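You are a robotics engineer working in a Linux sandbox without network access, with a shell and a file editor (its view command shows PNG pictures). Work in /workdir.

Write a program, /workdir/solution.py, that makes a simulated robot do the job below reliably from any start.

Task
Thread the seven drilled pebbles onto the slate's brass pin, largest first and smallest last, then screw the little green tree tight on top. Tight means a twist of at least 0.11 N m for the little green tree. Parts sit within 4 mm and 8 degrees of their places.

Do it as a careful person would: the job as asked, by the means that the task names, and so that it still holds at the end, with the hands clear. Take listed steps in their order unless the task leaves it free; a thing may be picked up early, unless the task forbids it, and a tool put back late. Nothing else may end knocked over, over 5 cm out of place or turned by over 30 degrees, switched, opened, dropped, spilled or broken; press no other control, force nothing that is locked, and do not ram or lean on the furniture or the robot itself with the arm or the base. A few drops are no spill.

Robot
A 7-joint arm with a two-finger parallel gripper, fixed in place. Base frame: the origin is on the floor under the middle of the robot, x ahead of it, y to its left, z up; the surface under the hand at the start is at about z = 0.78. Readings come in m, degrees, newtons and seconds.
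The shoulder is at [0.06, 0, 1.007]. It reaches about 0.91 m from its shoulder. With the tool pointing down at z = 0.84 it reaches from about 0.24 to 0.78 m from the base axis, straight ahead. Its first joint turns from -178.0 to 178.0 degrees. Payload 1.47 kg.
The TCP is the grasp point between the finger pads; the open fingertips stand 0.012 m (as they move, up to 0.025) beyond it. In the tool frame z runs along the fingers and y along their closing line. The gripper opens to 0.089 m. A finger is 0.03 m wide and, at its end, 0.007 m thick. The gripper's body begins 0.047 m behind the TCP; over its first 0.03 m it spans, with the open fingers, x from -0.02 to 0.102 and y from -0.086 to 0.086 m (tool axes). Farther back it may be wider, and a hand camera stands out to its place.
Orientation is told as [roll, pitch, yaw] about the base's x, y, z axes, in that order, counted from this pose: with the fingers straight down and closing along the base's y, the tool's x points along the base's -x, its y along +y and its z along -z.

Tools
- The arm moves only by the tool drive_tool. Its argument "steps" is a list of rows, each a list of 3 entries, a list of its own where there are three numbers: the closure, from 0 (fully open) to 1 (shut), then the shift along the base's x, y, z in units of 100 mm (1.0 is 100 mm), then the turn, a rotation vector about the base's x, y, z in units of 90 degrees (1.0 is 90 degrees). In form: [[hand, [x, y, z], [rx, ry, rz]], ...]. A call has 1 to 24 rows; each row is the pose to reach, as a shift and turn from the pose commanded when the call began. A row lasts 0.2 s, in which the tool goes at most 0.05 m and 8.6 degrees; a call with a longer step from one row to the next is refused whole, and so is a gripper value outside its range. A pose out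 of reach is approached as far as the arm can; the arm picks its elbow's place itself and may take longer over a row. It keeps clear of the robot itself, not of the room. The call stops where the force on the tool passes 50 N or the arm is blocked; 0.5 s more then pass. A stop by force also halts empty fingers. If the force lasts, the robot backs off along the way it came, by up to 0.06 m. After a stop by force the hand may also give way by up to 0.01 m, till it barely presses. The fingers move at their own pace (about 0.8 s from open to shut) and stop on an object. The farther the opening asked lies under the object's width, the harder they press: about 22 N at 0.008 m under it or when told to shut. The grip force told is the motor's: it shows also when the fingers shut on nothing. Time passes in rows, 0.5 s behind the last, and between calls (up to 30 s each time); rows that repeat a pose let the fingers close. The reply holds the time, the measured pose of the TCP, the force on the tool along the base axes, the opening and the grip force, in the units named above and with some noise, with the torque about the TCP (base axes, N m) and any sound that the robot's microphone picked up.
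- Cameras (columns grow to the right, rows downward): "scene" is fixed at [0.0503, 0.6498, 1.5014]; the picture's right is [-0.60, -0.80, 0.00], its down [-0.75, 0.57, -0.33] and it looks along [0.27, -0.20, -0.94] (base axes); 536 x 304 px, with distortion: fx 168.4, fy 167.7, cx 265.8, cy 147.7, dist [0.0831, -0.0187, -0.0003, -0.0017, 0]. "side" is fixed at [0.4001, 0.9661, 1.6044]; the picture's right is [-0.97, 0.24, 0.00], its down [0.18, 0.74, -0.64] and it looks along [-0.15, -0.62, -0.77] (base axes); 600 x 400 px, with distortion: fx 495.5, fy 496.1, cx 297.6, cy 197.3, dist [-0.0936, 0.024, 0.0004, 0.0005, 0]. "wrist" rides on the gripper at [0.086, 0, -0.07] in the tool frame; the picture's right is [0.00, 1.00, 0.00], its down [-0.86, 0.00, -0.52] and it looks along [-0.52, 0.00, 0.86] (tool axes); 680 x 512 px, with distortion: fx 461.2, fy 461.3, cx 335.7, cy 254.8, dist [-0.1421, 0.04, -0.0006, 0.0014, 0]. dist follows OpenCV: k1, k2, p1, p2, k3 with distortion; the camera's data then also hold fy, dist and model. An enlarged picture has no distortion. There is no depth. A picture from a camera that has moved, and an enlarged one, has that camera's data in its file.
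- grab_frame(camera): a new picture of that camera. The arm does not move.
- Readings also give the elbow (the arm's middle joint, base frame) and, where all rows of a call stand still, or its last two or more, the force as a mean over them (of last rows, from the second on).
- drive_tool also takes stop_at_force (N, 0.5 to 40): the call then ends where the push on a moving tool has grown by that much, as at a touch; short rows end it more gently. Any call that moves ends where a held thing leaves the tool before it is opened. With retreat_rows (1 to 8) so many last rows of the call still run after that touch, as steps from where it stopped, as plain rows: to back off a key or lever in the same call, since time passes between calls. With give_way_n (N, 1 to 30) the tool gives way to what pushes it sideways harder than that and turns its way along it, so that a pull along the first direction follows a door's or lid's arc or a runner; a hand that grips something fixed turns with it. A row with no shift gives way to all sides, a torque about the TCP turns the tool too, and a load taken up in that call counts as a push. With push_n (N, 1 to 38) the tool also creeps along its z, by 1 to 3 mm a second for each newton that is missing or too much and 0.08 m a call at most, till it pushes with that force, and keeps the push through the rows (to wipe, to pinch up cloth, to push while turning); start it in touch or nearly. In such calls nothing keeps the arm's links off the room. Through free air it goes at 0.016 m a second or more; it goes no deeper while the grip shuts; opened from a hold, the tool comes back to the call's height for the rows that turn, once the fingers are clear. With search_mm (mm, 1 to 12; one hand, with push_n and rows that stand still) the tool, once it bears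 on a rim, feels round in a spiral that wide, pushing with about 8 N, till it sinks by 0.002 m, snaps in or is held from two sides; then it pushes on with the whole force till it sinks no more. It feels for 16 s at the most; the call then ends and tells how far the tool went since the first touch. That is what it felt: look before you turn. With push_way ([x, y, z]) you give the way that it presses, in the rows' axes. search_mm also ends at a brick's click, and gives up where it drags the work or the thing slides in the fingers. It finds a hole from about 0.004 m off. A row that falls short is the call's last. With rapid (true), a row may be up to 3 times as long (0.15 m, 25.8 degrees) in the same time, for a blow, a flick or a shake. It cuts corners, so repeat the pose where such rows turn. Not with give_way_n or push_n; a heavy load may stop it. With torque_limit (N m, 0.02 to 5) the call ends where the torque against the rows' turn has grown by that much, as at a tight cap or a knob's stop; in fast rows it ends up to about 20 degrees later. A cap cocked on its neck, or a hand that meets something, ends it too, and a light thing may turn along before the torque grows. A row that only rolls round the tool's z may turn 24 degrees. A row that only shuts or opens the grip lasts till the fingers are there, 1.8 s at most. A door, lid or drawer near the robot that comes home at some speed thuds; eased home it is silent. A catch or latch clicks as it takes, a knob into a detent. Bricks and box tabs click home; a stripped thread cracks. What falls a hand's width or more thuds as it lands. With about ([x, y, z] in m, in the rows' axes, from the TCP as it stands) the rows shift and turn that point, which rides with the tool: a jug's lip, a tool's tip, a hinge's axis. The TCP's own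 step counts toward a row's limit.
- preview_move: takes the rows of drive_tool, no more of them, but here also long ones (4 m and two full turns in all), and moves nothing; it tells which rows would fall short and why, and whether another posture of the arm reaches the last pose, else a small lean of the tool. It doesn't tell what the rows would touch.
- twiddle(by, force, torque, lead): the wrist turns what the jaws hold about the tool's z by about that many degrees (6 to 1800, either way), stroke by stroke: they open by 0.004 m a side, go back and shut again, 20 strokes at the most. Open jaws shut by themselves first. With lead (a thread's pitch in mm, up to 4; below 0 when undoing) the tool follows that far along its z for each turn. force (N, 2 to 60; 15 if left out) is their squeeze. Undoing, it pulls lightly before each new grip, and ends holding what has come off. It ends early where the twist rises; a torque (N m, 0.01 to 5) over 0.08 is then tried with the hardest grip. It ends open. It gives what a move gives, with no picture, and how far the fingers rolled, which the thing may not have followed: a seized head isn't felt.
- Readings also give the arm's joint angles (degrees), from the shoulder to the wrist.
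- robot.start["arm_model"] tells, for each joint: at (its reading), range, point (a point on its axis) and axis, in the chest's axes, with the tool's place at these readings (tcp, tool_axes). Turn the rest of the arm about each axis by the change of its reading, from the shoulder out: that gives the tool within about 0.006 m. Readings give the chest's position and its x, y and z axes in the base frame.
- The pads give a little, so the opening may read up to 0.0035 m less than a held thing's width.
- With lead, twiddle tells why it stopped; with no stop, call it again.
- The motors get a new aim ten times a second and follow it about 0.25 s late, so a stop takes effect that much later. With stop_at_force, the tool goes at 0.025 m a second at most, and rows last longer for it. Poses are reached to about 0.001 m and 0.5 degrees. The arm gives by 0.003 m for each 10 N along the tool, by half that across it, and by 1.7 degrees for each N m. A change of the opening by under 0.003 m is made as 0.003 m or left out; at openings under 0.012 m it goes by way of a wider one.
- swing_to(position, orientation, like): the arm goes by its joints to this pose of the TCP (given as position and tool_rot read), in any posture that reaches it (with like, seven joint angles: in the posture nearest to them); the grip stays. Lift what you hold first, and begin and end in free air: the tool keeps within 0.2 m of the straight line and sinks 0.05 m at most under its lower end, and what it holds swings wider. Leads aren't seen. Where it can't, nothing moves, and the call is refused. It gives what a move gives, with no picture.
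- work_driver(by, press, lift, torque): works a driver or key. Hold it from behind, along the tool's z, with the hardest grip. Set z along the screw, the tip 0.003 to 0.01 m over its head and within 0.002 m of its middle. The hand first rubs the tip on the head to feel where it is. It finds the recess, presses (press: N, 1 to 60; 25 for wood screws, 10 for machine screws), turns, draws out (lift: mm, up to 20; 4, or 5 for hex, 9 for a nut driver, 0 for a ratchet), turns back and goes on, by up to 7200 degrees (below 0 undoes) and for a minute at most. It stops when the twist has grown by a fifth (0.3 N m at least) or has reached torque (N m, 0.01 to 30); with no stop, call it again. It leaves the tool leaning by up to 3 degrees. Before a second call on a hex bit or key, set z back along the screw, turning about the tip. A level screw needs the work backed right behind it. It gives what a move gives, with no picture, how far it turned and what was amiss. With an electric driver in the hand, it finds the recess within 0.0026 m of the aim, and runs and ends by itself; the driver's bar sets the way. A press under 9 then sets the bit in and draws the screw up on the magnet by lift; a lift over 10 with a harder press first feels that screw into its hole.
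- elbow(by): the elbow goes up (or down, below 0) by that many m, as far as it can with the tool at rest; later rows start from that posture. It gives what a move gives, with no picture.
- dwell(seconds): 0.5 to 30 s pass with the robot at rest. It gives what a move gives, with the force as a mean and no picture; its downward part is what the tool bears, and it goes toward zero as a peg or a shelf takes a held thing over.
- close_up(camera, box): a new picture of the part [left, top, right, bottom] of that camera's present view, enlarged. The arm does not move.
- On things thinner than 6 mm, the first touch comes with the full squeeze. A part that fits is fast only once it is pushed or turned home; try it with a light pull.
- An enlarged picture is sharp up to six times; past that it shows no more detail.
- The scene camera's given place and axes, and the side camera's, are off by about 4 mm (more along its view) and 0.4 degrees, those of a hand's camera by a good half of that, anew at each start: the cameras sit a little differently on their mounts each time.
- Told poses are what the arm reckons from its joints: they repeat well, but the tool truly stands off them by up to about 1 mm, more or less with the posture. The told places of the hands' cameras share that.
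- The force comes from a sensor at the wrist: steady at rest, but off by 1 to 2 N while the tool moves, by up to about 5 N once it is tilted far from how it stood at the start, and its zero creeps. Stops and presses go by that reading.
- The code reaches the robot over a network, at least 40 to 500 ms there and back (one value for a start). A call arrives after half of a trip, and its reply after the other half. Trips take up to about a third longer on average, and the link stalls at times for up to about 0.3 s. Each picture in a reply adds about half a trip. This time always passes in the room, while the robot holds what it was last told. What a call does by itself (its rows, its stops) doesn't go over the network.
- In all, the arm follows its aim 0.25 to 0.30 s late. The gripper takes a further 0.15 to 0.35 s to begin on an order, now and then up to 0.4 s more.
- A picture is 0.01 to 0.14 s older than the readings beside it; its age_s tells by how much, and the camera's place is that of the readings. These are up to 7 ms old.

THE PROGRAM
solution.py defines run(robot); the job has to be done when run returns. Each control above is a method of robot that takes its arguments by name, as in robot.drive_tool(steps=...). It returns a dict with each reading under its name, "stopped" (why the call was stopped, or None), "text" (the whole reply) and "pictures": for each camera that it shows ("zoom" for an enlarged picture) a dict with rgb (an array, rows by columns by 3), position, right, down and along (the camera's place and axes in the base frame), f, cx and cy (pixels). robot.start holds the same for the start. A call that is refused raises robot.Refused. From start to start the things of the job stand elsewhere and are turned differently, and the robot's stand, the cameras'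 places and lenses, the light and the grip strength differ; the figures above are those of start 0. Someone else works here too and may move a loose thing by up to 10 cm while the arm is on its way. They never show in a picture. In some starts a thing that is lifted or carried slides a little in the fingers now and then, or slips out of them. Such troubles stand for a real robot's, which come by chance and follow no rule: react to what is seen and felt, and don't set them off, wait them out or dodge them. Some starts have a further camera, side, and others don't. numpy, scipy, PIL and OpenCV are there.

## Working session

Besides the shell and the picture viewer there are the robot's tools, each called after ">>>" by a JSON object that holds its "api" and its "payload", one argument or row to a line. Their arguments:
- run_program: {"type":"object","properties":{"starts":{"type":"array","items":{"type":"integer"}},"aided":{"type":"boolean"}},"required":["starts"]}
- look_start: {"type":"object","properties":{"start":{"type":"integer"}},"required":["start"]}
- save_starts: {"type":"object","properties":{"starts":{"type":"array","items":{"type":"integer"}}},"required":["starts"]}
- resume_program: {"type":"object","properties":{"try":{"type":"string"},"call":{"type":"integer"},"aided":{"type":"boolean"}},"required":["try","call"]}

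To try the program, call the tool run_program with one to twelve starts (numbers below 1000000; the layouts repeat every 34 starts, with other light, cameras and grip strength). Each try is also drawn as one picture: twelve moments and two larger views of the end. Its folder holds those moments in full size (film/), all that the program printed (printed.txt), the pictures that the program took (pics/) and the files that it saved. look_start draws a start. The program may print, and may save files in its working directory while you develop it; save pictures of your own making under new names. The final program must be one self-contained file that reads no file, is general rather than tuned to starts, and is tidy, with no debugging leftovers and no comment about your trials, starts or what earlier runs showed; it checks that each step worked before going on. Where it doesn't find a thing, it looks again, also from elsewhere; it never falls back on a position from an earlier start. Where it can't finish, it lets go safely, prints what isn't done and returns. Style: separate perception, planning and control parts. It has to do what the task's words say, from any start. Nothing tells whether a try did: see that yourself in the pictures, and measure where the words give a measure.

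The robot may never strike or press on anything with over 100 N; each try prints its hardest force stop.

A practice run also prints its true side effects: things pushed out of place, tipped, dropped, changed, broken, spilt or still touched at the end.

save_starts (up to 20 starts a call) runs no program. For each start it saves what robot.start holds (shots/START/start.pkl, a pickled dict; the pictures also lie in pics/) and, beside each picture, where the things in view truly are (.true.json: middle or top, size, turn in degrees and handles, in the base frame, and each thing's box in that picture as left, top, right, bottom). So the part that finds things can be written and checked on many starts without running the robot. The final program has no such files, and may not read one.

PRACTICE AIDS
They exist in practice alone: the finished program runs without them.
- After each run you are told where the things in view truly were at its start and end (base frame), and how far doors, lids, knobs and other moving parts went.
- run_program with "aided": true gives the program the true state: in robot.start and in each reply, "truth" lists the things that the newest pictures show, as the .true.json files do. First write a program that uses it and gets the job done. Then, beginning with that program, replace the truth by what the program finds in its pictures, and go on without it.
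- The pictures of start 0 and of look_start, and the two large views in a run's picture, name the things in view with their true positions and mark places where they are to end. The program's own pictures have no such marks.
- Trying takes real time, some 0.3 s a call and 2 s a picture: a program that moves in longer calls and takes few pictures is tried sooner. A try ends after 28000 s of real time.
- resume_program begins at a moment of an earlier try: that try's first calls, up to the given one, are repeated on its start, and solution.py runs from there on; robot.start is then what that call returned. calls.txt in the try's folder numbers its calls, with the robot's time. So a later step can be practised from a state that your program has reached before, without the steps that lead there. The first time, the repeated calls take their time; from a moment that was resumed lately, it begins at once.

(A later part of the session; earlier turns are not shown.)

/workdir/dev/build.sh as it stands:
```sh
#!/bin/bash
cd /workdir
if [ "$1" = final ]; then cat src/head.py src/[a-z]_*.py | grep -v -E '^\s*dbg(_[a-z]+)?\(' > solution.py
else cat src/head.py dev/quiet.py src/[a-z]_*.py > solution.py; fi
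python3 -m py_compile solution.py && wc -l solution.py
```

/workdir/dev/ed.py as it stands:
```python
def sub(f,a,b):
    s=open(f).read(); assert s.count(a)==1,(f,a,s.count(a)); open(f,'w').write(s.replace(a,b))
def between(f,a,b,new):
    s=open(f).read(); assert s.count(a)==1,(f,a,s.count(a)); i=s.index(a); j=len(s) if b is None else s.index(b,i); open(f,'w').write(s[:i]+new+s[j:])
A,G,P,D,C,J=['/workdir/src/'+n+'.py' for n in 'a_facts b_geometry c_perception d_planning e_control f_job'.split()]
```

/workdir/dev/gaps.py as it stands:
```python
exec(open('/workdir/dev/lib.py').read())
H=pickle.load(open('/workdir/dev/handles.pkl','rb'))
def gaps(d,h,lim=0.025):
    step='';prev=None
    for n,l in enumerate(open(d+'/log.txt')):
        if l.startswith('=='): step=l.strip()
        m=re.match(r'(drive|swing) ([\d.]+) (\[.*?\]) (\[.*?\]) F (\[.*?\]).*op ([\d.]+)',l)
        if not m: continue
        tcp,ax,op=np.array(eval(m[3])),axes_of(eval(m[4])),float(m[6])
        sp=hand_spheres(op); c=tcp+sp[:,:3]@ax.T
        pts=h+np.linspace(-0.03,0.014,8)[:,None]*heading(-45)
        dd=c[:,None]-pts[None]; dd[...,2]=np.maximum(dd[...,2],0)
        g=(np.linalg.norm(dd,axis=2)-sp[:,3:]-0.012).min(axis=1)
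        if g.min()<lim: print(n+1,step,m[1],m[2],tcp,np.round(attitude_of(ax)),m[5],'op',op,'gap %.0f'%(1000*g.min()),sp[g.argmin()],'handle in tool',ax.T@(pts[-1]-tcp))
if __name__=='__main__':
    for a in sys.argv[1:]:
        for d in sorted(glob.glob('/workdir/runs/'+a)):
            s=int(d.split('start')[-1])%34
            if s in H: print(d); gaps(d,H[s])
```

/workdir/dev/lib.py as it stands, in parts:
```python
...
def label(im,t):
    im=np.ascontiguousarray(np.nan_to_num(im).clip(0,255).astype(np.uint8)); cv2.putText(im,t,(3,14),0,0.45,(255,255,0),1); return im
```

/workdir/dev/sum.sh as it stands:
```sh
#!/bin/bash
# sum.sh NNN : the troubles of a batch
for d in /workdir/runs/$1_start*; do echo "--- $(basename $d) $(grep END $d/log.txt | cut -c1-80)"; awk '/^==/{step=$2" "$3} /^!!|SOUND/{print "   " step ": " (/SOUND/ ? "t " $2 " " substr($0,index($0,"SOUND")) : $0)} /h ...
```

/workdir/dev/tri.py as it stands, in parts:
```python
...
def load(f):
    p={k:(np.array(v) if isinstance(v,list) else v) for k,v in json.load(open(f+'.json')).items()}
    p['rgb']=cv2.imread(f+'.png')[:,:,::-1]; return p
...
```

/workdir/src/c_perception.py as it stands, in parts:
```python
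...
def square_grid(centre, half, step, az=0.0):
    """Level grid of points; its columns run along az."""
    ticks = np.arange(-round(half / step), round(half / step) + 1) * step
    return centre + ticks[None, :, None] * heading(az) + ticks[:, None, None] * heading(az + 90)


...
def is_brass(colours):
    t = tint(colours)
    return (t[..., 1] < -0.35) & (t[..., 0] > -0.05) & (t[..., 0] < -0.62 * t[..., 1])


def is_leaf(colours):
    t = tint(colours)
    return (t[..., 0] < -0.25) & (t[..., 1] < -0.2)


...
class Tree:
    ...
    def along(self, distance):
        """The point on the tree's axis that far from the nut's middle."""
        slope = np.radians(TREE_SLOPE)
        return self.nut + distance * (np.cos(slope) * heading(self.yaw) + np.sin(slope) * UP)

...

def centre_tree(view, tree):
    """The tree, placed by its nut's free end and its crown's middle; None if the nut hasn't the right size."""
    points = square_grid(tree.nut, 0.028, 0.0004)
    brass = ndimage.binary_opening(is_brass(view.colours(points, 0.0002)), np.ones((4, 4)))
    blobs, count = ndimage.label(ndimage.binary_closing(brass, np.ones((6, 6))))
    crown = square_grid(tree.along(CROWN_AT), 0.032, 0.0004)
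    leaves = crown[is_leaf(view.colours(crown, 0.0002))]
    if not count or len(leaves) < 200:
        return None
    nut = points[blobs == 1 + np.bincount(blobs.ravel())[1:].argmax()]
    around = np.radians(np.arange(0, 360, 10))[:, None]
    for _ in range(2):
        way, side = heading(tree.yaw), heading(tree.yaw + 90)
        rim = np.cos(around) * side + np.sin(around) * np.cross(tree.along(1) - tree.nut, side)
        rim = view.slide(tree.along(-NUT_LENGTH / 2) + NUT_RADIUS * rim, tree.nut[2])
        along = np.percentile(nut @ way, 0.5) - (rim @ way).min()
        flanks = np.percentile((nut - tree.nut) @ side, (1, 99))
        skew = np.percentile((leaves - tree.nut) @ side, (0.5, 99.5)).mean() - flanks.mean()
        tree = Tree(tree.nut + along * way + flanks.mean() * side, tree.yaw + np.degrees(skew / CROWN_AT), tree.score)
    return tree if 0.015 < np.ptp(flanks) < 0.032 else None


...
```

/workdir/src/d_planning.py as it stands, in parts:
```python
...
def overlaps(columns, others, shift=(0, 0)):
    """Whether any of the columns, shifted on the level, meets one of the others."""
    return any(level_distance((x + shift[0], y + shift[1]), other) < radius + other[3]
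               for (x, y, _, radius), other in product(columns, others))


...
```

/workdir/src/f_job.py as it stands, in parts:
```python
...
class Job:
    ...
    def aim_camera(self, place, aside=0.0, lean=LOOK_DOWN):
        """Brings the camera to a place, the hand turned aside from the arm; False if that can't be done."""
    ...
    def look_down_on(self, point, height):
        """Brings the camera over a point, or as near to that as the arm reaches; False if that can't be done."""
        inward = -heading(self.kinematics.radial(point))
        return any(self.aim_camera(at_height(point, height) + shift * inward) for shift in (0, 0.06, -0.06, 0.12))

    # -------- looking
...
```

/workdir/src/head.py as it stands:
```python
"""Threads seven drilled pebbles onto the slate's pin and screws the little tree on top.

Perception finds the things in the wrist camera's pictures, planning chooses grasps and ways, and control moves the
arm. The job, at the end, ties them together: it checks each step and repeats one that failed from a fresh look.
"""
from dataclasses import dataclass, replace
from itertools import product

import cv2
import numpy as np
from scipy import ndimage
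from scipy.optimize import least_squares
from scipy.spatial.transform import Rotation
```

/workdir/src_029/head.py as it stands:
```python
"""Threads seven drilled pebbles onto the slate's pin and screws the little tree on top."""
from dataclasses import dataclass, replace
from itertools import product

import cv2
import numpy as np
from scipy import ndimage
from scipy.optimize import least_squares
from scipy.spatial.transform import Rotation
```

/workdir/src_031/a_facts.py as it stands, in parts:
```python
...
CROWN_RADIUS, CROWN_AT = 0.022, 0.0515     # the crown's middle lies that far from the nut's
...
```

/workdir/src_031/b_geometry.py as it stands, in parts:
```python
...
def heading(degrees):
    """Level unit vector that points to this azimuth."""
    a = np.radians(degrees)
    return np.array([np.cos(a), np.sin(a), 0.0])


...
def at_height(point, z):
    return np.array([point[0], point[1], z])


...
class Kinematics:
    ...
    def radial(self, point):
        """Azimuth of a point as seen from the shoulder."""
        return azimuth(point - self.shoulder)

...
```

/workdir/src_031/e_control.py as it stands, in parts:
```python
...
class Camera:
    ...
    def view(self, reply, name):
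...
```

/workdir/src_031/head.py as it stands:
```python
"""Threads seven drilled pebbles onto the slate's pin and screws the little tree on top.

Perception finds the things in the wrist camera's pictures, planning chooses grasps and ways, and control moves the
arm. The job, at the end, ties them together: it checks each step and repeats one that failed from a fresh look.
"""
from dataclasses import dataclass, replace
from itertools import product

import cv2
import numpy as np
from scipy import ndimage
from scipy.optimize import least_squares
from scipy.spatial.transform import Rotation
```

```bash
cd /workdir && cat > /tmp/e4.py <<'EOF'
exec(open('/workdir/dev/ed.py').read())
between(P,'def centre_tree(view, tree):','    around = np.radians(np.arange(0, 360, 10))[:, None]','''def nut_patch(view, tree):
    """Points of the brass patch at the tree's nut; None if it is too long or too dull, as pale wood is."""
    points = square_grid(tree.nut, 0.04, 0.0004)
    colours = view.colours(points, 0.0002)
    brass = ndimage.binary_opening(is_brass(colours), np.ones((4, 4)))
    blobs = ndimage.label(ndimage.binary_closing(brass, np.ones((6, 6))))[0]
    central = blobs[np.linalg.norm(points - tree.nut, axis=2) < 0.01]
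    if not central.any():
        return None
    patch = blobs == 1 + np.bincount(central)[1:].argmax()
    length = np.ptp(np.percentile(points[patch] @ heading(tree.yaw), (1, 99)))
    return points[patch] if length < 0.042 and np.nanstd(colours[..., 1][patch]) > 0.19 else None


def centre_tree(view, tree):
    """The tree, placed by its nut's free end and its crown's middle; None if the nut isn't one."""
    nut = nut_patch(view, tree)
    crown = square_grid(tree.along(CROWN_AT), 0.032, 0.0004)
    leaves = crown[is_leaf(view.colours(crown, 0.0002))]
    if nut is None or len(leaves) < 200:
        return None
''')
sub(J,'''        """Brings the camera over a point, or as near to that as the arm reaches; False if that can't be done."""
        inward = -heading(self.kinematics.radial(point))
        return any(self.aim_camera(at_height(point, height) + shift * inward) for shift in (0, 0.06, -0.06, 0.12))
''','''        """Brings the camera over a point, as nearly as reach and fixtures allow; False if that can't be done."""
        inward = -heading(self.kinematics.radial(point))
        screened = overlaps([(*point, 0.025)], self.scene.ground.fixtures)
        shifts = (0.06, 0.12, 0) if screened else (0, 0.06, -0.06, 0.12)
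        return any(self.aim_camera(at_height(point, height) + shift * inward) for shift in shifts)
''')
EOF
python3 /tmp/e4.py && mkdir -p dev/old && cp dev/nut0.pkl dev/nut1.pkl dev/old/ && (OMP_NUM_THREADS=1 python3 dev/t_nutstats.py 0 & OMP_NUM_THREADS=1 python3 dev/t_nutstats.py 1; wait) 2>&1 | tail; python3 - <<'EOF'
import pickle,numpy as np
L=lambda p: pickle.load(open(p+'/nut0.pkl','rb'))+pickle.load(open(p+'/nut1.pkl','rb'))
O,N=L('/workdir/dev/old'),L('/workdir/dev')
np.set_printoptions(precision=3,suppress=True,linewidth=200)
def match(a,B): return [b for b in B if a[:2]==b[:2] and np.linalg.norm(a[8]-b[8])<0.001]
print(len(O),len(N))
print('lost'); 
for o in O:
    if not match(o,N) and not (o[0].startswith('032') and o[5]>0.05): print(o[0],o[1],o[2],np.array(o[3:8]),o[8])
print('new')
for o in N:
    if not match(o,O) or (o[0].startswith('032') and o[5]>0.05): print(o[0],o[1],o[2],np.array(o[3:8]),o[8])
EOF
```

```text
430 405
lost
026_start12 59 grip [0.024 0.384 0.047 0.555 0.394] [0.149 0.574 0.794]
027_start12 52 grip [0.022 0.42  0.047 0.531 0.405] [0.15  0.573 0.794]
027_start12 52 grip [0.027 0.415 0.005 0.369 0.36 ] [0.155 0.626 0.794]
027_start4 171 locate [0.049 0.458 0.053 0.468 0.068] [0.471 0.638 0.794]
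027_start4 174 views_round [0.029 0.472 0.009 0.454 0.194] [0.351 0.392 0.794]
030_start32 18 grip [0.038 0.761 0.02  0.077 0.152] [0.113 0.395 0.794]
new
022_start21 82 overviews [0.244 0.341 0.051 0.382 0.29 ] [0.513 0.376 0.794]
027_start12 52 grip [0.031 0.415 0.005 0.335 0.351] [0.155 0.63  0.794]
```

```bash
cd /workdir && dev/build.sh
```

```text
1816 solution.py
```

>>> {"api": "run_program", "payload": {
  "starts": [72,340,342,346,348,350,355,356,357,359,361,363]
}}

```text
start 72: the program ran to its end; ended at 1063 s after 571 calls; force stops 0; side effects: none; picture: runs/033_start72/film.png
truly, at the start (base frame, m): slate cairn base middle [0.369, 0.453, 0.857], turned -45.0 degrees; grey drilled pebble middle [0.354, 0.292, 0.789], turned -91.0 degrees; red drilled pebble middle [0.254, 0.579, 0.789], turned -134.0 degrees; white drilled pebble middle [0.175, 0.452, 0.789], turned 134.0 degrees; green drilled pebble middle [0.575, 0.259, 0.788], turned -65.0 degrees; black drilled pebble middle [0.465, 0.36, 0.788], turned 162.0 degrees; yellow drilled pebble middle [0.508, 0.409, 0.788], turned 118.0 degrees; blue drilled pebble middle [0.258, 0.695, 0.788], turned 53.0 degrees; little green tree middle [0.464, 0.565, 0.799], turned -129.0 degrees
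truly, at the end (base frame, m): slate cairn base middle [0.369, 0.453, 0.857], turned -45.0 degrees; grey drilled pebble middle [0.367, 0.453, 0.813], turned -58.0 degrees; red drilled pebble middle [0.367, 0.452, 0.831], turned 172.0 degrees; white drilled pebble middle [0.367, 0.453, 0.849], turned 119.0 degrees; green drilled pebble middle [0.367, 0.453, 0.867], turned -62.0 degrees; black drilled pebble middle [0.366, 0.453, 0.884], turned 121.0 degrees; yellow drilled pebble middle [0.367, 0.452, 0.9], turned -145.0 degrees; blue drilled pebble middle [0.367, 0.452, 0.916], turned -12.0 degrees; little green tree middle [0.367, 0.453, 0.959], turned -180.0 degrees; coiler crank middle [0.454, 0.613, 0.899], turned to 0.0 degrees (shut 0.0, open 360.0); coiler reel middle [0.443, 0.727, 0.82], turned to 0.0 degrees (shut 0.0, open 360.0); bead dish middle [0.601, 0.601, 0.806], turned -45.0 degrees
truly, parts that move: bead scale tare button slides from 0 (shut) to 2 (open) mm: -0 at the start, -0 to -0 on the way, -0 at the end; coiler crank turns from 0 (shut) to 360 (open) degrees: 0 at the start, 0 to 0 on the way, 0 at the end; coiler reel turns from 0 (shut) to 360 (open) degrees: 0 at the start, 0 to 0 on the way, 0 at the end; turntable switch slides from 0 (shut) to 16 (open) mm: 0 at the start, 0 to 0 on the way, 0 at the end; curing cabinet door turns from 0 (shut) to 100 (open) degrees: 0 at the start, 0 to 0 on the way, 0 at the end
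Done: the pebbles are on the pin and the tree is tight.

start 340: the program ran to its end; ended at 697 s after 397 calls; force stops 0; side effects: none; picture: runs/033_start340/film.png
truly, at the start (base frame, m): slate cairn base middle [0.343, 0.536, 0.857], turned -32.0 degrees; grey drilled pebble middle [0.439, 0.32, 0.789], turned 143.0 degrees; red drilled pebble middle [0.204, 0.445, 0.789], turned -32.0 degrees; white drilled pebble middle [0.05, 0.635, 0.789], turned 159.0 degrees; green drilled pebble middle [0.482, 0.444, 0.788], turned -79.0 degrees; black drilled pebble middle [0.562, 0.309, 0.788], turned 27.0 degrees; yellow drilled pebble middle [0.176, 0.53, 0.788], turned 52.0 degrees; blue drilled pebble middle [0.176, 0.623, 0.788], turned -94.0 degrees; little green tree middle [0.335, 0.29, 0.799], turned 116.0 degrees
truly, at the end (base frame, m): slate cairn base middle [0.297, 0.603, 0.857], turned -28.0 degrees; grey drilled pebble middle [0.295, 0.603, 0.813], turned 117.0 degrees; red drilled pebble middle [0.295, 0.604, 0.831], turned -61.0 degrees; white drilled pebble middle [0.296, 0.603, 0.849], turned 116.0 degrees; green drilled pebble middle [0.296, 0.603, 0.867], turned -62.0 degrees; black drilled pebble middle [0.296, 0.602, 0.884], turned -4.0 degrees; yellow drilled pebble middle [0.296, 0.602, 0.9], turned 16.0 degrees; blue drilled pebble middle [0.295, 0.601, 0.916], turned -88.0 degrees; little green tree middle [0.295, 0.602, 0.959], turned 90.0 degrees; coiler crank middle [0.419, 0.649, 0.899], turned to 0.0 degrees (shut 0.0, open 360.0); coiler reel middle [0.408, 0.762, 0.82], turned to 0.0 degrees (shut 0.0, open 360.0)
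truly, parts that move: coiler crank turns from 0 (shut) to 360 (open) degrees: 0 at the start, 0 to 0 on the way, 0 at the end; bead scale tare button slides from 0 (shut) to 2 (open) mm: -0 at the start, -0 to -0 on the way, -0 at the end; coiler reel turns from 0 (shut) to 360 (open) degrees: 0 at the start, 0 to 0 on the way, 0 at the end; turntable switch slides from 0 (shut) to 16 (open) mm: 0 at the start, 0 to 0 on the way, 0 at the end
Done: the pebbles are on the pin and the tree is tight.

start 342: the program ran to its end; ended at 729 s after 376 calls; force stops 0; side effects: none; picture: runs/033_start342/film.png
truly, at the start (base frame, m): slate cairn base middle [0.284, 0.457, 0.857], turned -163.0 degrees; grey drilled pebble middle [0.342, 0.24, 0.789], turned 52.0 degrees; red drilled pebble middle [0.209, 0.619, 0.789], turned 94.0 degrees; white drilled pebble middle [0.124, 0.53, 0.789], turned 51.0 degrees; green drilled pebble middle [0.529, 0.309, 0.788], turned 169.0 degrees; black drilled pebble middle [0.475, 0.43, 0.788], turned -7.0 degrees; yellow drilled pebble middle [0.437, 0.364, 0.788], turned 29.0 degrees; blue drilled pebble middle [0.154, 0.395, 0.788], turned -30.0 degrees; little green tree middle [0.25, 0.285, 0.799], turned 178.0 degrees
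truly, at the end (base frame, m): slate cairn base middle [0.284, 0.457, 0.857], turned -163.0 degrees; grey drilled pebble middle [0.283, 0.459, 0.813], turned 124.0 degrees; red drilled pebble middle [0.284, 0.458, 0.831], turned 134.0 degrees; white drilled pebble middle [0.284, 0.458, 0.849], turned -1.0 degrees; green drilled pebble middle [0.284, 0.458, 0.867], turned 180.0 degrees; black drilled pebble middle [0.283, 0.459, 0.884], turned 37.0 degrees; yellow drilled pebble middle [0.284, 0.458, 0.9], turned -16.0 degrees; blue drilled pebble middle [0.283, 0.459, 0.916], turned -54.0 degrees; little green tree middle [0.284, 0.459, 0.959], turned 98.0 degrees; coiler crank middle [0.384, 0.613, 0.899], turned to 0.0 degrees (shut 0.0, open 360.0); coiler reel middle [0.373, 0.727, 0.82], turned to 0.0 degrees (shut 0.0, open 360.0); bead dish middle [0.53, 0.601, 0.806], turned -45.0 degrees
truly, parts that move: coiler crank turns from 0 (shut) to 360 (open) degrees: 0 at the start, 0 to 0 on the way, 0 at the end; bead scale tare button slides from 0 (shut) to 2 (open) mm: -0 at the start, -0 to -0 on the way, -0 at the end; coiler reel turns from 0 (shut) to 360 (open) degrees: 0 at the start, 0 to 0 on the way, 0 at the end; turntable switch slides from 0 (shut) to 16 (open) mm: 0 at the start, 0 to 0 on the way, 0 at the end; curing cabinet door turns from 0 (shut) to 100 (open) degrees: 0 at the start, 0 to 0 on the way, 0 at the end
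Done: the pebbles are on the pin and the tree is tight.

start 346: the program ran to its end; ended at 839 s after 376 calls; force stops 0; side effects: none; picture: runs/033_start346/film.png
truly, at the start (base frame, m): slate cairn base middle [0.467, 0.531, 0.857], turned -63.0 degrees; grey drilled pebble middle [0.51, 0.288, 0.789], turned 133.0 degrees; red drilled pebble middle [0.353, 0.621, 0.789], turned -57.0 degrees; white drilled pebble middle [0.328, 0.784, 0.789], turned -150.0 degrees; green drilled pebble middle [0.56, 0.393, 0.788], turned -158.0 degrees; black drilled pebble middle [0.669, 0.431, 0.788], turned -55.0 degrees; yellow drilled pebble middle [0.264, 0.498, 0.788], turned -72.0 degrees; blue drilled pebble middle [0.23, 0.591, 0.788], turned 171.0 degrees; little green tree middle [0.4, 0.414, 0.799], turned 118.0 degrees
truly, at the end (base frame, m): slate cairn base middle [0.467, 0.531, 0.857], turned -64.0 degrees; grey drilled pebble middle [0.464, 0.532, 0.813], turned 118.0 degrees; red drilled pebble middle [0.464, 0.533, 0.831], turned -52.0 degrees; white drilled pebble middle [0.465, 0.532, 0.849], turned 167.0 degrees; green drilled pebble middle [0.465, 0.531, 0.867], turned -177.0 degrees; black drilled pebble middle [0.465, 0.531, 0.884], turned -103.0 degrees; yellow drilled pebble middle [0.465, 0.53, 0.9], turned -66.0 degrees; blue drilled pebble middle [0.465, 0.531, 0.916], turned 161.0 degrees; little green tree middle [0.465, 0.532, 0.959], turned 90.0 degrees; coiler crank middle [0.525, 0.684, 0.899], turned to 0.0 degrees (shut 0.0, open 360.0)
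truly, parts that move: coiler crank turns from 0 (shut) to 360 (open) degrees: 0 at the start, 0 to 0 on the way, 0 at the end; coiler reel turns from 0 (shut) to 360 (open) degrees: 0 at the start, 0 to 0 on the way, 0 at the end; turntable switch slides from 0 (shut) to 16 (open) mm: 0 at the start, 0 to 0 on the way, 0 at the end; curing cabinet door turns from 0 (shut) to 100 (open) degrees: 0 at the start, 0 to 0 on the way, 0 at the end
Done: the pebbles are on the pin and the tree is tight.

start 348: the program ran to its end; ended at 628 s after 370 calls; force stops 0; side effects: none; picture: runs/033_start348/film.png
truly, at the start (base frame, m): slate cairn base middle [0.436, 0.574, 0.857], turned -59.0 degrees; grey drilled pebble middle [0.323, 0.452, 0.789], turned 21.0 degrees; red drilled pebble middle [0.164, 0.695, 0.789], turned -146.0 degrees; white drilled pebble middle [0.312, 0.735, 0.789], turned 176.0 degrees; green drilled pebble middle [0.57, 0.479, 0.788], turned -149.0 degrees; black drilled pebble middle [0.421, 0.39, 0.788], turned 121.0 degrees; yellow drilled pebble middle [0.247, 0.552, 0.788], turned 96.0 degrees; blue drilled pebble middle [0.229, 0.624, 0.788], turned -36.0 degrees; little green tree middle [0.495, 0.277, 0.799], turned -82.0 degrees
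truly, at the end (base frame, m): slate cairn base middle [0.436, 0.574, 0.857], turned -60.0 degrees; grey drilled pebble middle [0.434, 0.574, 0.813], turned -9.0 degrees; red drilled pebble middle [0.435, 0.574, 0.831], turned 173.0 degrees; white drilled pebble middle [0.434, 0.574, 0.849], turned -152.0 degrees; green drilled pebble middle [0.434, 0.573, 0.867], turned 165.0 degrees; black drilled pebble middle [0.434, 0.573, 0.884], turned 172.0 degrees; yellow drilled pebble middle [0.434, 0.574, 0.9], turned 103.0 degrees; blue drilled pebble middle [0.434, 0.574, 0.916], turned -62.0 degrees; little green tree middle [0.434, 0.574, 0.959], turned -129.0 degrees; coiler crank middle [0.49, 0.719, 0.899], turned to 0.0 degrees (shut 0.0, open 360.0)
truly, parts that move: coiler crank turns from 0 (shut) to 360 (open) degrees: 0 at the start, 0 to 0 on the way, 0 at the end; coiler reel turns from 0 (shut) to 360 (open) degrees: 0 at the start, 0 to 0 on the way, 0 at the end; turntable switch slides from 0 (shut) to 16 (open) mm: 0 at the start, 0 to 0 on the way, 0 at the end
Done: the pebbles are on the pin and the tree is tight.

start 350: the program ran to its end; ended at 778 s after 451 calls; force stops 0; side effects: none; picture: runs/033_start350/film.png
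truly, at the start (base frame, m): slate cairn base middle [0.486, 0.527, 0.857], turned -40.0 degrees; grey drilled pebble middle [0.518, 0.376, 0.789], turned 28.0 degrees; red drilled pebble middle [0.282, 0.626, 0.789], turned -105.0 degrees; white drilled pebble middle [0.145, 0.619, 0.789], turned 16.0 degrees; green drilled pebble middle [0.604, 0.287, 0.788], turned -164.0 degrees; black drilled pebble middle [0.384, 0.419, 0.788], turned -115.0 degrees; yellow drilled pebble middle [0.282, 0.464, 0.788], turned -2.0 degrees; blue drilled pebble middle [0.221, 0.729, 0.788], turned -39.0 degrees; little green tree middle [0.635, 0.392, 0.799], turned -43.0 degrees
truly, at the end (base frame, m): slate cairn base middle [0.487, 0.527, 0.857], turned -40.0 degrees; grey drilled pebble middle [0.485, 0.527, 0.813], turned 116.0 degrees; red drilled pebble middle [0.485, 0.526, 0.831], turned -62.0 degrees; white drilled pebble middle [0.486, 0.526, 0.849], turned -13.0 degrees; green drilled pebble middle [0.485, 0.527, 0.867], turned -71.0 degrees; black drilled pebble middle [0.485, 0.526, 0.884], turned -173.0 degrees; yellow drilled pebble middle [0.486, 0.526, 0.9], turned -16.0 degrees; blue drilled pebble middle [0.485, 0.526, 0.916], turned -64.0 degrees; little green tree middle [0.485, 0.526, 0.959], turned -126.0 degrees; coiler crank middle [0.56, 0.649, 0.899], turned to 0.0 degrees (shut 0.0, open 360.0)
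truly, parts that move: coiler crank turns from 0 (shut) to 360 (open) degrees: 0 at the start, 0 to 0 on the way, 0 at the end; coiler reel turns from 0 (shut) to 360 (open) degrees: 0 at the start, 0 to 0 on the way, 0 at the end; turntable switch slides from 0 (shut) to 16 (open) mm: 0 at the start, 0 to 0 on the way, 0 at the end; curing cabinet door turns from 0 (shut) to 100 (open) degrees: 0 at the start, 0 to 0 on the way, 0 at the end
Done: the pebbles are on the pin and the tree is tight.

start 355: the program ran to its end; ended at 649 s after 373 calls; force stops 0; side effects: none; picture: runs/033_start355/film.png
truly, at the start (base frame, m): slate cairn base middle [0.424, 0.505, 0.857], turned -49.0 degrees; grey drilled pebble middle [0.528, 0.275, 0.789], turned -131.0 degrees; red drilled pebble middle [0.331, 0.43, 0.789], turned 38.0 degrees; white drilled pebble middle [0.304, 0.605, 0.789], turned -176.0 degrees; green drilled pebble middle [0.531, 0.407, 0.788], turned 154.0 degrees; black drilled pebble middle [0.449, 0.668, 0.788], turned 133.0 degrees; yellow drilled pebble middle [0.232, 0.737, 0.788], turned 144.0 degrees; blue drilled pebble middle [0.242, 0.496, 0.788], turned 167.0 degrees; little green tree middle [0.653, 0.409, 0.799], turned -7.0 degrees
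truly, at the end (base frame, m): slate cairn base middle [0.424, 0.505, 0.857], turned -49.0 degrees; grey drilled pebble middle [0.422, 0.505, 0.813], turned 170.0 degrees; red drilled pebble middle [0.422, 0.504, 0.831], turned 121.0 degrees; white drilled pebble middle [0.423, 0.505, 0.849], turned 167.0 degrees; green drilled pebble middle [0.422, 0.504, 0.867], turned -153.0 degrees; black drilled pebble middle [0.423, 0.504, 0.884], turned 80.0 degrees; yellow drilled pebble middle [0.423, 0.504, 0.9], turned 123.0 degrees; blue drilled pebble middle [0.423, 0.505, 0.916], turned 174.0 degrees; little green tree middle [0.422, 0.504, 0.959], turned -132.0 degrees; coiler crank middle [0.525, 0.684, 0.899], turned to 0.0 degrees (shut 0.0, open 360.0)
truly, parts that move: coiler crank turns from 0 (shut) to 360 (open) degrees: 0 at the start, 0 to 0 on the way, 0 at the end; coiler reel turns from 0 (shut) to 360 (open) degrees: 0 at the start, 0 to 0 on the way, 0 at the end; turntable switch slides from 0 (shut) to 16 (open) mm: 0 at the start, 0 to 0 on the way, 0 at the end; bead scale tare button slides from 0 (shut) to 2 (open) mm: -0 at the start, -0 to -0 on the way, -0 at the end; curing cabinet door turns from 0 (shut) to 100 (open) degrees: 0 at the start, 0 to 0 on the way, 0 at the end
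Done: the pebbles are on the pin and the tree is tight.

start 356: the program ran to its end; ended at 773 s after 423 calls; force stops 0; side effects: none; picture: runs/033_start356/film.png
truly, at the start (base frame, m): slate cairn base middle [0.402, 0.562, 0.857], turned 46.0 degrees; grey drilled pebble middle [0.422, 0.338, 0.789], turned 168.0 degrees; red drilled pebble middle [0.226, 0.474, 0.789], turned -126.0 degrees; white drilled pebble middle [0.057, 0.624, 0.789], turned -7.0 degrees; green drilled pebble middle [0.485, 0.257, 0.788], turned -172.0 degrees; black drilled pebble middle [0.513, 0.464, 0.788], turned -125.0 degrees; yellow drilled pebble middle [0.271, 0.613, 0.788], turned 103.0 degrees; blue drilled pebble middle [0.321, 0.688, 0.788], turned -155.0 degrees; little green tree middle [0.316, 0.43, 0.799], turned 72.0 degrees; coiler crank middle [0.454, 0.684, 0.899], turned to 0.0 degrees (shut 0.0, open 360.0)
truly, at the end (base frame, m): slate cairn base middle [0.403, 0.562, 0.857], turned 45.0 degrees; grey drilled pebble middle [0.403, 0.561, 0.813], turned 129.0 degrees; red drilled pebble middle [0.404, 0.562, 0.831], turned -70.0 degrees; white drilled pebble middle [0.404, 0.561, 0.849], turned -56.0 degrees; green drilled pebble middle [0.404, 0.561, 0.867], turned -70.0 degrees; black drilled pebble middle [0.403, 0.561, 0.884], turned 174.0 degrees; yellow drilled pebble middle [0.405, 0.561, 0.9], turned 106.0 degrees; blue drilled pebble middle [0.404, 0.561, 0.916], turned 168.0 degrees; little green tree middle [0.404, 0.561, 0.959], turned 13.0 degrees; coiler crank middle [0.454, 0.684, 0.899], turned to 0.0 degrees (shut 0.0, open 360.0)
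truly, parts that move: coiler crank turns from 0 (shut) to 360 (open) degrees: 0 at the start, 0 to 0 on the way, 0 at the end; coiler reel turns from 0 (shut) to 360 (open) degrees: 0 at the start, 0 to 0 on the way, 0 at the end; turntable switch slides from 0 (shut) to 16 (open) mm: 0 at the start, 0 to 0 on the way, 0 at the end; bead scale tare button slides from 0 (shut) to 2 (open) mm: -0 at the start, -0 to -0 on the way, -0 at the end; turntable plate turns from 0 (shut) to 360 (open) degrees: 0 at the start, 0 to 0 on the way, 0 at the end
Done: the pebbles are on the pin and the tree is tight.

start 357: the program ran to its end; ended at 793 s after 426 calls; force stops 0; side effects: none; picture: runs/033_start357/film.png
truly, at the start (base frame, m): slate cairn base middle [0.345, 0.486, 0.857], turned -47.0 degrees; grey drilled pebble middle [0.51, 0.43, 0.789], turned 5.0 degrees; red drilled pebble middle [0.274, 0.623, 0.789], turned 27.0 degrees; white drilled pebble middle [0.104, 0.585, 0.789], turned 67.0 degrees; green drilled pebble middle [0.436, 0.546, 0.788], turned -143.0 degrees; black drilled pebble middle [0.471, 0.208, 0.788], turned 101.0 degrees; yellow drilled pebble middle [0.466, 0.327, 0.788], turned -131.0 degrees; blue drilled pebble middle [0.201, 0.526, 0.788], turned 179.0 degrees; little green tree middle [0.273, 0.364, 0.799], turned -123.0 degrees
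truly, at the end (base frame, m): slate cairn base middle [0.345, 0.486, 0.857], turned -48.0 degrees; grey drilled pebble middle [0.344, 0.486, 0.813], turned -5.0 degrees; red drilled pebble middle [0.343, 0.486, 0.831], turned -5.0 degrees; white drilled pebble middle [0.344, 0.487, 0.849], turned 122.0 degrees; green drilled pebble middle [0.344, 0.486, 0.867], turned -53.0 degrees; black drilled pebble middle [0.343, 0.485, 0.884], turned 172.0 degrees; yellow drilled pebble middle [0.344, 0.486, 0.9], turned 172.0 degrees; blue drilled pebble middle [0.344, 0.485, 0.916], turned 166.0 degrees; little green tree middle [0.343, 0.486, 0.959], turned 179.0 degrees; coiler crank middle [0.419, 0.649, 0.899], turned to 0.0 degrees (shut 0.0, open 360.0); bead dish middle [0.565, 0.637, 0.806], turned -45.0 degrees; coiler reel middle [0.408, 0.762, 0.82], turned to 0.0 degrees (shut 0.0, open 360.0)
truly, parts that move: coiler crank turns from 0 (shut) to 360 (open) degrees: 0 at the start, 0 to 0 on the way, 0 at the end; coiler reel turns from 0 (shut) to 360 (open) degrees: 0 at the start, 0 to 0 on the way, 0 at the end; start key of the curing cabinet slides from 0 (shut) to 2 (open) mm: -0 at the start, -0 to -0 on the way, -0 at the end; turntable switch slides from 0 (shut) to 16 (open) mm: 0 at the start, 0 to 0 on the way, 0 at the end; curing cabinet door turns from 0 (shut) to 100 (open) degrees: 0 at the start, 0 to 0 on the way, 0 at the end; bead scale tare button slides from 0 (shut) to 2 (open) mm: -0 at the start, -0 to -0 on the way, -0 at the end
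Done: the pebbles are on the pin and the tree is tight.

start 359: the program ran to its end; ended at 855 s after 404 calls; force stops 0; side effects: none; picture: runs/033_start359/film.png
truly, at the start (base frame, m): slate cairn base middle [0.13, 0.514, 0.857], turned -16.0 degrees; grey drilled pebble middle [0.344, 0.225, 0.789], turned -9.0 degrees; red drilled pebble middle [0.284, 0.385, 0.789], turned 100.0 degrees; white drilled pebble middle [0.017, 0.609, 0.789], turned -8.0 degrees; green drilled pebble middle [0.476, 0.294, 0.788], turned -134.0 degrees; black drilled pebble middle [0.45, 0.412, 0.788], turned -130.0 degrees; yellow drilled pebble middle [0.156, 0.689, 0.788], turned 88.0 degrees; blue drilled pebble middle [0.297, 0.559, 0.788], turned -154.0 degrees; little green tree middle [0.234, 0.297, 0.799], turned -51.0 degrees; coiler crank middle [0.384, 0.613, 0.899], turned to 0.0 degrees (shut 0.0, open 360.0)
truly, at the end (base frame, m): slate cairn base middle [0.13, 0.515, 0.857], turned -16.0 degrees; grey drilled pebble middle [0.129, 0.514, 0.813], turned 17.0 degrees; red drilled pebble middle [0.129, 0.513, 0.831], turned -165.0 degrees; white drilled pebble middle [0.129, 0.513, 0.849], turned -35.0 degrees; green drilled pebble middle [0.129, 0.513, 0.867], turned -157.0 degrees; black drilled pebble middle [0.13, 0.513, 0.884], turned -23.0 degrees; yellow drilled pebble middle [0.129, 0.514, 0.9], turned 105.0 degrees; blue drilled pebble middle [0.129, 0.513, 0.916], turned -118.0 degrees; little green tree middle [0.129, 0.513, 0.959], turned -156.0 degrees; coiler crank middle [0.384, 0.613, 0.899], turned to 0.0 degrees (shut 0.0, open 360.0); coiler reel middle [0.373, 0.727, 0.82], turned to 0.0 degrees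 (shut 0.0, open 360.0)
truly, parts that move: coiler crank turns from 0 (shut) to 360 (open) degrees: 0 at the start, 0 to 0 on the way, 0 at the end; coiler reel turns from 0 (shut) to 360 (open) degrees: 0 at the start, 0 to 0 on the way, 0 at the end; turntable switch slides from 0 (shut) to 16 (open) mm: 0 at the start, 0 to 0 on the way, 0 at the end; curing cabinet door turns from 0 (shut) to 100 (open) degrees: 0 at the start, 0 to 0 on the way, 0 at the end; bead scale tare button slides from 0 (shut) to 2 (open) mm: -0 at the start, -0 to -0 on the way, -0 at the end
Done: the pebbles are on the pin and the tree is tight.

start 361: the program ran to its end; ended at 680 s after 378 calls; force stops 0; side effects: none; picture: runs/033_start361/film.png
truly, at the start (base frame, m): slate cairn base middle [0.458, 0.377, 0.857], turned 119.0 degrees; grey drilled pebble middle [0.377, 0.261, 0.789], turned -19.0 degrees; red drilled pebble middle [0.198, 0.42, 0.789], turned 78.0 degrees; white drilled pebble middle [0.306, 0.402, 0.789], turned -133.0 degrees; green drilled pebble middle [0.571, 0.233, 0.788], turned -110.0 degrees; black drilled pebble middle [0.443, 0.146, 0.788], turned -5.0 degrees; yellow drilled pebble middle [0.3, 0.611, 0.788], turned 160.0 degrees; blue drilled pebble middle [0.032, 0.493, 0.788], turned -35.0 degrees; little green tree middle [0.251, 0.315, 0.799], turned -102.0 degrees; coiler crank middle [0.419, 0.578, 0.899], turned to 0.0 degrees (shut 0.0, open 360.0); coiler reel middle [0.408, 0.691, 0.82], turned to 0.0 degrees (shut 0.0, open 360.0); dusting brush middle [0.159, 0.838, 0.788], turned -45.0 degrees
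truly, at the end (base frame, m): slate cairn base middle [0.459, 0.378, 0.857], turned 119.0 degrees; grey drilled pebble middle [0.461, 0.377, 0.813], turned -73.0 degrees; red drilled pebble middle [0.461, 0.377, 0.831], turned 86.0 degrees; white drilled pebble middle [0.461, 0.378, 0.849], turned -98.0 degrees; green drilled pebble middle [0.461, 0.378, 0.867], turned -69.0 degrees; black drilled pebble middle [0.461, 0.378, 0.884], turned 103.0 degrees; yellow drilled pebble middle [0.461, 0.378, 0.9], turned -165.0 degrees; blue drilled pebble middle [0.461, 0.378, 0.916], turned -69.0 degrees; little green tree middle [0.461, 0.377, 0.959], turned -160.0 degrees; coiler crank middle [0.419, 0.578, 0.899], turned to 0.0 degrees (shut 0.0, open 360.0); tree pendant in its resin mould middle [0.672, 0.326, 0.786], turned -45.0 degrees; pliers middle [0.663, 0.427, 0.788], turned 45.0 degrees; bead dish middle [0.565, 0.566, 0.806], turned -45.0 degrees; coiler reel middle [0.408, 0.691, 0.82], turned to 0.0 degrees (shut 0.0, open 360.0); half-twisted copper tree middle [0.753, 0.393, 0.845], turned -45.0 degrees
truly, parts that move: coiler crank turns from 0 (shut) to 360 (open) degrees: 0 at the start, 0 to 0 on the way, 0 at the end; coiler reel turns from 0 (shut) to 360 (open) degrees: 0 at the start, 0 to 0 on the way, 0 at the end; start key of the curing cabinet slides from 0 (shut) to 2 (open) mm: -0 at the start, -0 to -0 on the way, -0 at the end; curing cabinet door turns from 0 (shut) to 100 (open) degrees: 0 at the start, 0 to 0 on the way, 0 at the end; turntable switch slides from 0 (shut) to 16 (open) mm: 0 at the start, 0 to 0 on the way, 0 at the end; bead scale tare button slides from 0 (shut) to 2 (open) mm: -0 at the start, -0 to -0 on the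 way, -0 at the end
Done: the pebbles are on the pin and the tree is tight.

start 363: the program ran to its end; ended at 838 s after 416 calls; force stops 0; side effects: none; picture: runs/033_start363/film.png
truly, at the start (base frame, m): slate cairn base middle [0.461, 0.542, 0.857], turned -37.0 degrees; grey drilled pebble middle [0.362, 0.4, 0.789], turned -139.0 degrees; red drilled pebble middle [0.33, 0.494, 0.789], turned 47.0 degrees; white drilled pebble middle [0.217, 0.641, 0.789], turned -35.0 degrees; green drilled pebble middle [0.63, 0.447, 0.788], turned 165.0 degrees; black drilled pebble middle [0.412, 0.677, 0.788], turned -93.0 degrees; yellow drilled pebble middle [0.163, 0.591, 0.788], turned -110.0 degrees; blue drilled pebble middle [0.326, 0.612, 0.788], turned -80.0 degrees; little green tree middle [0.629, 0.324, 0.799], turned -131.0 degrees
truly, at the end (base frame, m): slate cairn base middle [0.461, 0.542, 0.857], turned -37.0 degrees; grey drilled pebble middle [0.46, 0.541, 0.813], turned -63.0 degrees; red drilled pebble middle [0.458, 0.54, 0.831], turned 74.0 degrees; white drilled pebble middle [0.459, 0.542, 0.849], turned -98.0 degrees; green drilled pebble middle [0.46, 0.541, 0.867], turned 158.0 degrees; black drilled pebble middle [0.46, 0.541, 0.884], turned -59.0 degrees; yellow drilled pebble middle [0.459, 0.541, 0.9], turned -80.0 degrees; blue drilled pebble middle [0.46, 0.541, 0.916], turned -78.0 degrees; little green tree middle [0.459, 0.542, 0.959], turned -141.0 degrees; coiler crank middle [0.525, 0.684, 0.899], turned to 0.0 degrees (shut 0.0, open 360.0)
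truly, parts that move: coiler crank turns from 0 (shut) to 360 (open) degrees: 0 at the start, 0 to 0 on the way, 0 at the end; coiler reel turns from 0 (shut) to 360 (open) degrees: 0 at the start, 0 to 0 on the way, 0 at the end; turntable switch slides from 0 (shut) to 16 (open) mm: 0 at the start, 0 to 0 on the way, 0 at the end; bead scale tare button slides from 0 (shut) to 2 (open) mm: -0 at the start, -0 to -0 on the way, -0 at the end
Done: the pebbles are on the pin and the tree is tight.
```

```bash
cd /workdir && dev/sum.sh 033 | grep -v 'refused' | cut -c1-130; python3 dev/gaps.py '033_start*' 2>&1 | cut -c1-160 | tail -14
```

```text
--- 033_start340 END [] True 696.7
   calibrate : !! trouble: the pin isn't where it was
   thread blue: !! trouble: it isn't where it was
--- 033_start342 END [] True 728.4
--- 033_start346 END [] True 838.6
--- 033_start348 END [] True 627.5
   thread grey: hole shift 1.8
--- 033_start350 END [] True 778.5
   thread grey: !! trouble: it slipped out of the fingers
   fit_tree : !! no route
--- 033_start355 END [] True 648.5
--- 033_start356 END [] True 772.6
   thread grey: !! trouble: it slipped out of the fingers
   thread grey: t 84.3 SOUND thud
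   fit_tree : !! trouble: it slipped out of the fingers
   fit_tree : !! trouble: it isn't where it was
   fit_tree : !! trouble: it isn't where it was
   fit_tree : !! drag Stray(place=array([0.3157, 0.4555, 0.8064]), edge=None, stroke=0.045) (Pose(tcp=array([0.3157, 0.4555, 0.832
   fit_tree : !! trouble: it lies awkwardly
--- 033_start357 END [] True 793.3
   thread grey: hole shift 2.4
   thread green: !! trouble: it has to be taken anew at a handier place
   thread black: !! trouble: it slipped out of the fingers
--- 033_start359 END [] True 855.1
   thread white: !! trouble: the arm was stopped in a swing
--- 033_start361 END [] True 680.0
--- 033_start363 END [] True 837.4
   thread grey: hole shift 1.7
   thread red: !! trouble: it slipped out of the fingers
   thread red: hole shift 2.9
   thread white: !! trouble: it slipped out of the fingers
   thread yellow: hole shift 1.7
--- 033_start72 END [] True 1062.8
   thread red: !! trouble: it slipped out of the fingers
   thread yellow: t 376.4 SOUND thud
   thread yellow: !! trouble: it slipped out of the fingers
   thread yellow: !! trouble: it isn't where it was
   thread yellow: !! drag Stray(place=array([0.6188, 0.4404, 0.801 ]), edge=None, stroke=0.045) (Pose(tcp=array([0.6142, 0.4358, 0
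   thread yellow: !! trouble: it lies awkwardly
   thread yellow: !! trouble: the hand was stopped on its way
   thread yellow: !! trouble: it isn't where it was
   thread yellow: !! drag Stray(place=array([0.6066, 0.4454, 0.795 ]), edge=None, stroke=0.045) (Pose(tcp=array([0.6019, 0.4407, 0
   thread yellow: !! trouble: it lies awkwardly
   thread yellow: !! drag Stray(place=array([0.6077, 0.4389, 0.795 ]), edge=None, stroke=0.045) (Pose(tcp=array([0.603 , 0.4342, 0
   thread yellow: !! trouble: it lies awkwardly
   thread yellow: !! drag Stray(place=array([0.6094, 0.4364, 0.795 ]), edge=None, stroke=0.045) (Pose(tcp=array([0.6047, 0.4317, 0
   thread yellow: !! trouble: it lies awkwardly
   thread yellow: !! drag Stray(place=array([0.6025, 0.4265, 0.795 ]), edge=None, stroke=0.045) (Pose(tcp=array([0.5967, 0.4232, 0
   thread yellow: !! trouble: it lies awkwardly
   thread yellow: !! drag Stray(place=array([0.6015, 0.4272, 0.795 ]), edge=None, stroke=0.045) (Pose(tcp=array([0.5968, 0.4225, 0
   thread yellow: !! trouble: it lies awkwardly
   thread yellow: hole shift 1.6
   fit_tree : !! trouble: it has to be taken anew at a handier place
/workdir/runs/033_start340
/workdir/runs/033_start342
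/workdir/runs/033_start350
/workdir/runs/033_start357
261 == thread green drive 232.6 [0.435 0.547 0.855] [41.  0.] [0.0, 0.1, 0.1] op 0.0588 gap 24 [ 0.004 -0.02  -0.072  0.028] handle in tool [ 0.058 -0.051 -0.05
262 == thread green drive 235.8 [0.435 0.547 0.804] [41.  0.] [0.0, -0.3, 0.1] op 0.0588 gap 22 [ 0.004 -0.02  -0.072  0.028] handle in tool [ 0.058 -0.051 -0.1
263 == thread green drive 237.7 [0.435 0.547 0.805] [41.  0.] [0.3, -0.6, 0.2] op 0.042 gap 22 [ 0.004 -0.02  -0.072  0.028] handle in tool [ 0.058 -0.051 -0.10
/workdir/runs/033_start361
/workdir/runs/033_start72
766 == fit_tree drive 763.0 [0.446 0.538 0.869] [-95. -15.] [0.6, -0.6, -0.4] op 0.0433 gap 20 [-0.011 -0.026  0.02   0.005] handle in tool [-0.061 -0.029 -0.02
767 == fit_tree drive 764.2 [0.445 0.539 0.859] [-95. -15.] [0.6, -0.5, -0.5] op 0.0433 gap 20 [-0.011 -0.026  0.02   0.005] handle in tool [-0.064 -0.03  -0.03
768 == fit_tree drive 767.3 [0.446 0.539 0.809] [-95. -15.] [0.5, -0.6, -0.3] op 0.0433 gap 10 [-0.044 -0.012 -0.094  0.016] handle in tool [-0.076 -0.03  -0.08
769 == fit_tree drive 769.1 [0.446 0.539 0.809] [-95. -15.] [0.5, -0.5, 0.0] op 0.0279 gap 10 [-0.044 -0.012 -0.094  0.016] handle in tool [-0.077 -0.03  -0.084
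770 == fit_tree drive 770.1 [0.446 0.539 0.812] [-95. -15.] [0.7, -0.6, -1.2] op 0.0279 gap 11 [-0.044 -0.012 -0.094  0.016] handle in tool [-0.075 -0.03  -0.08
```

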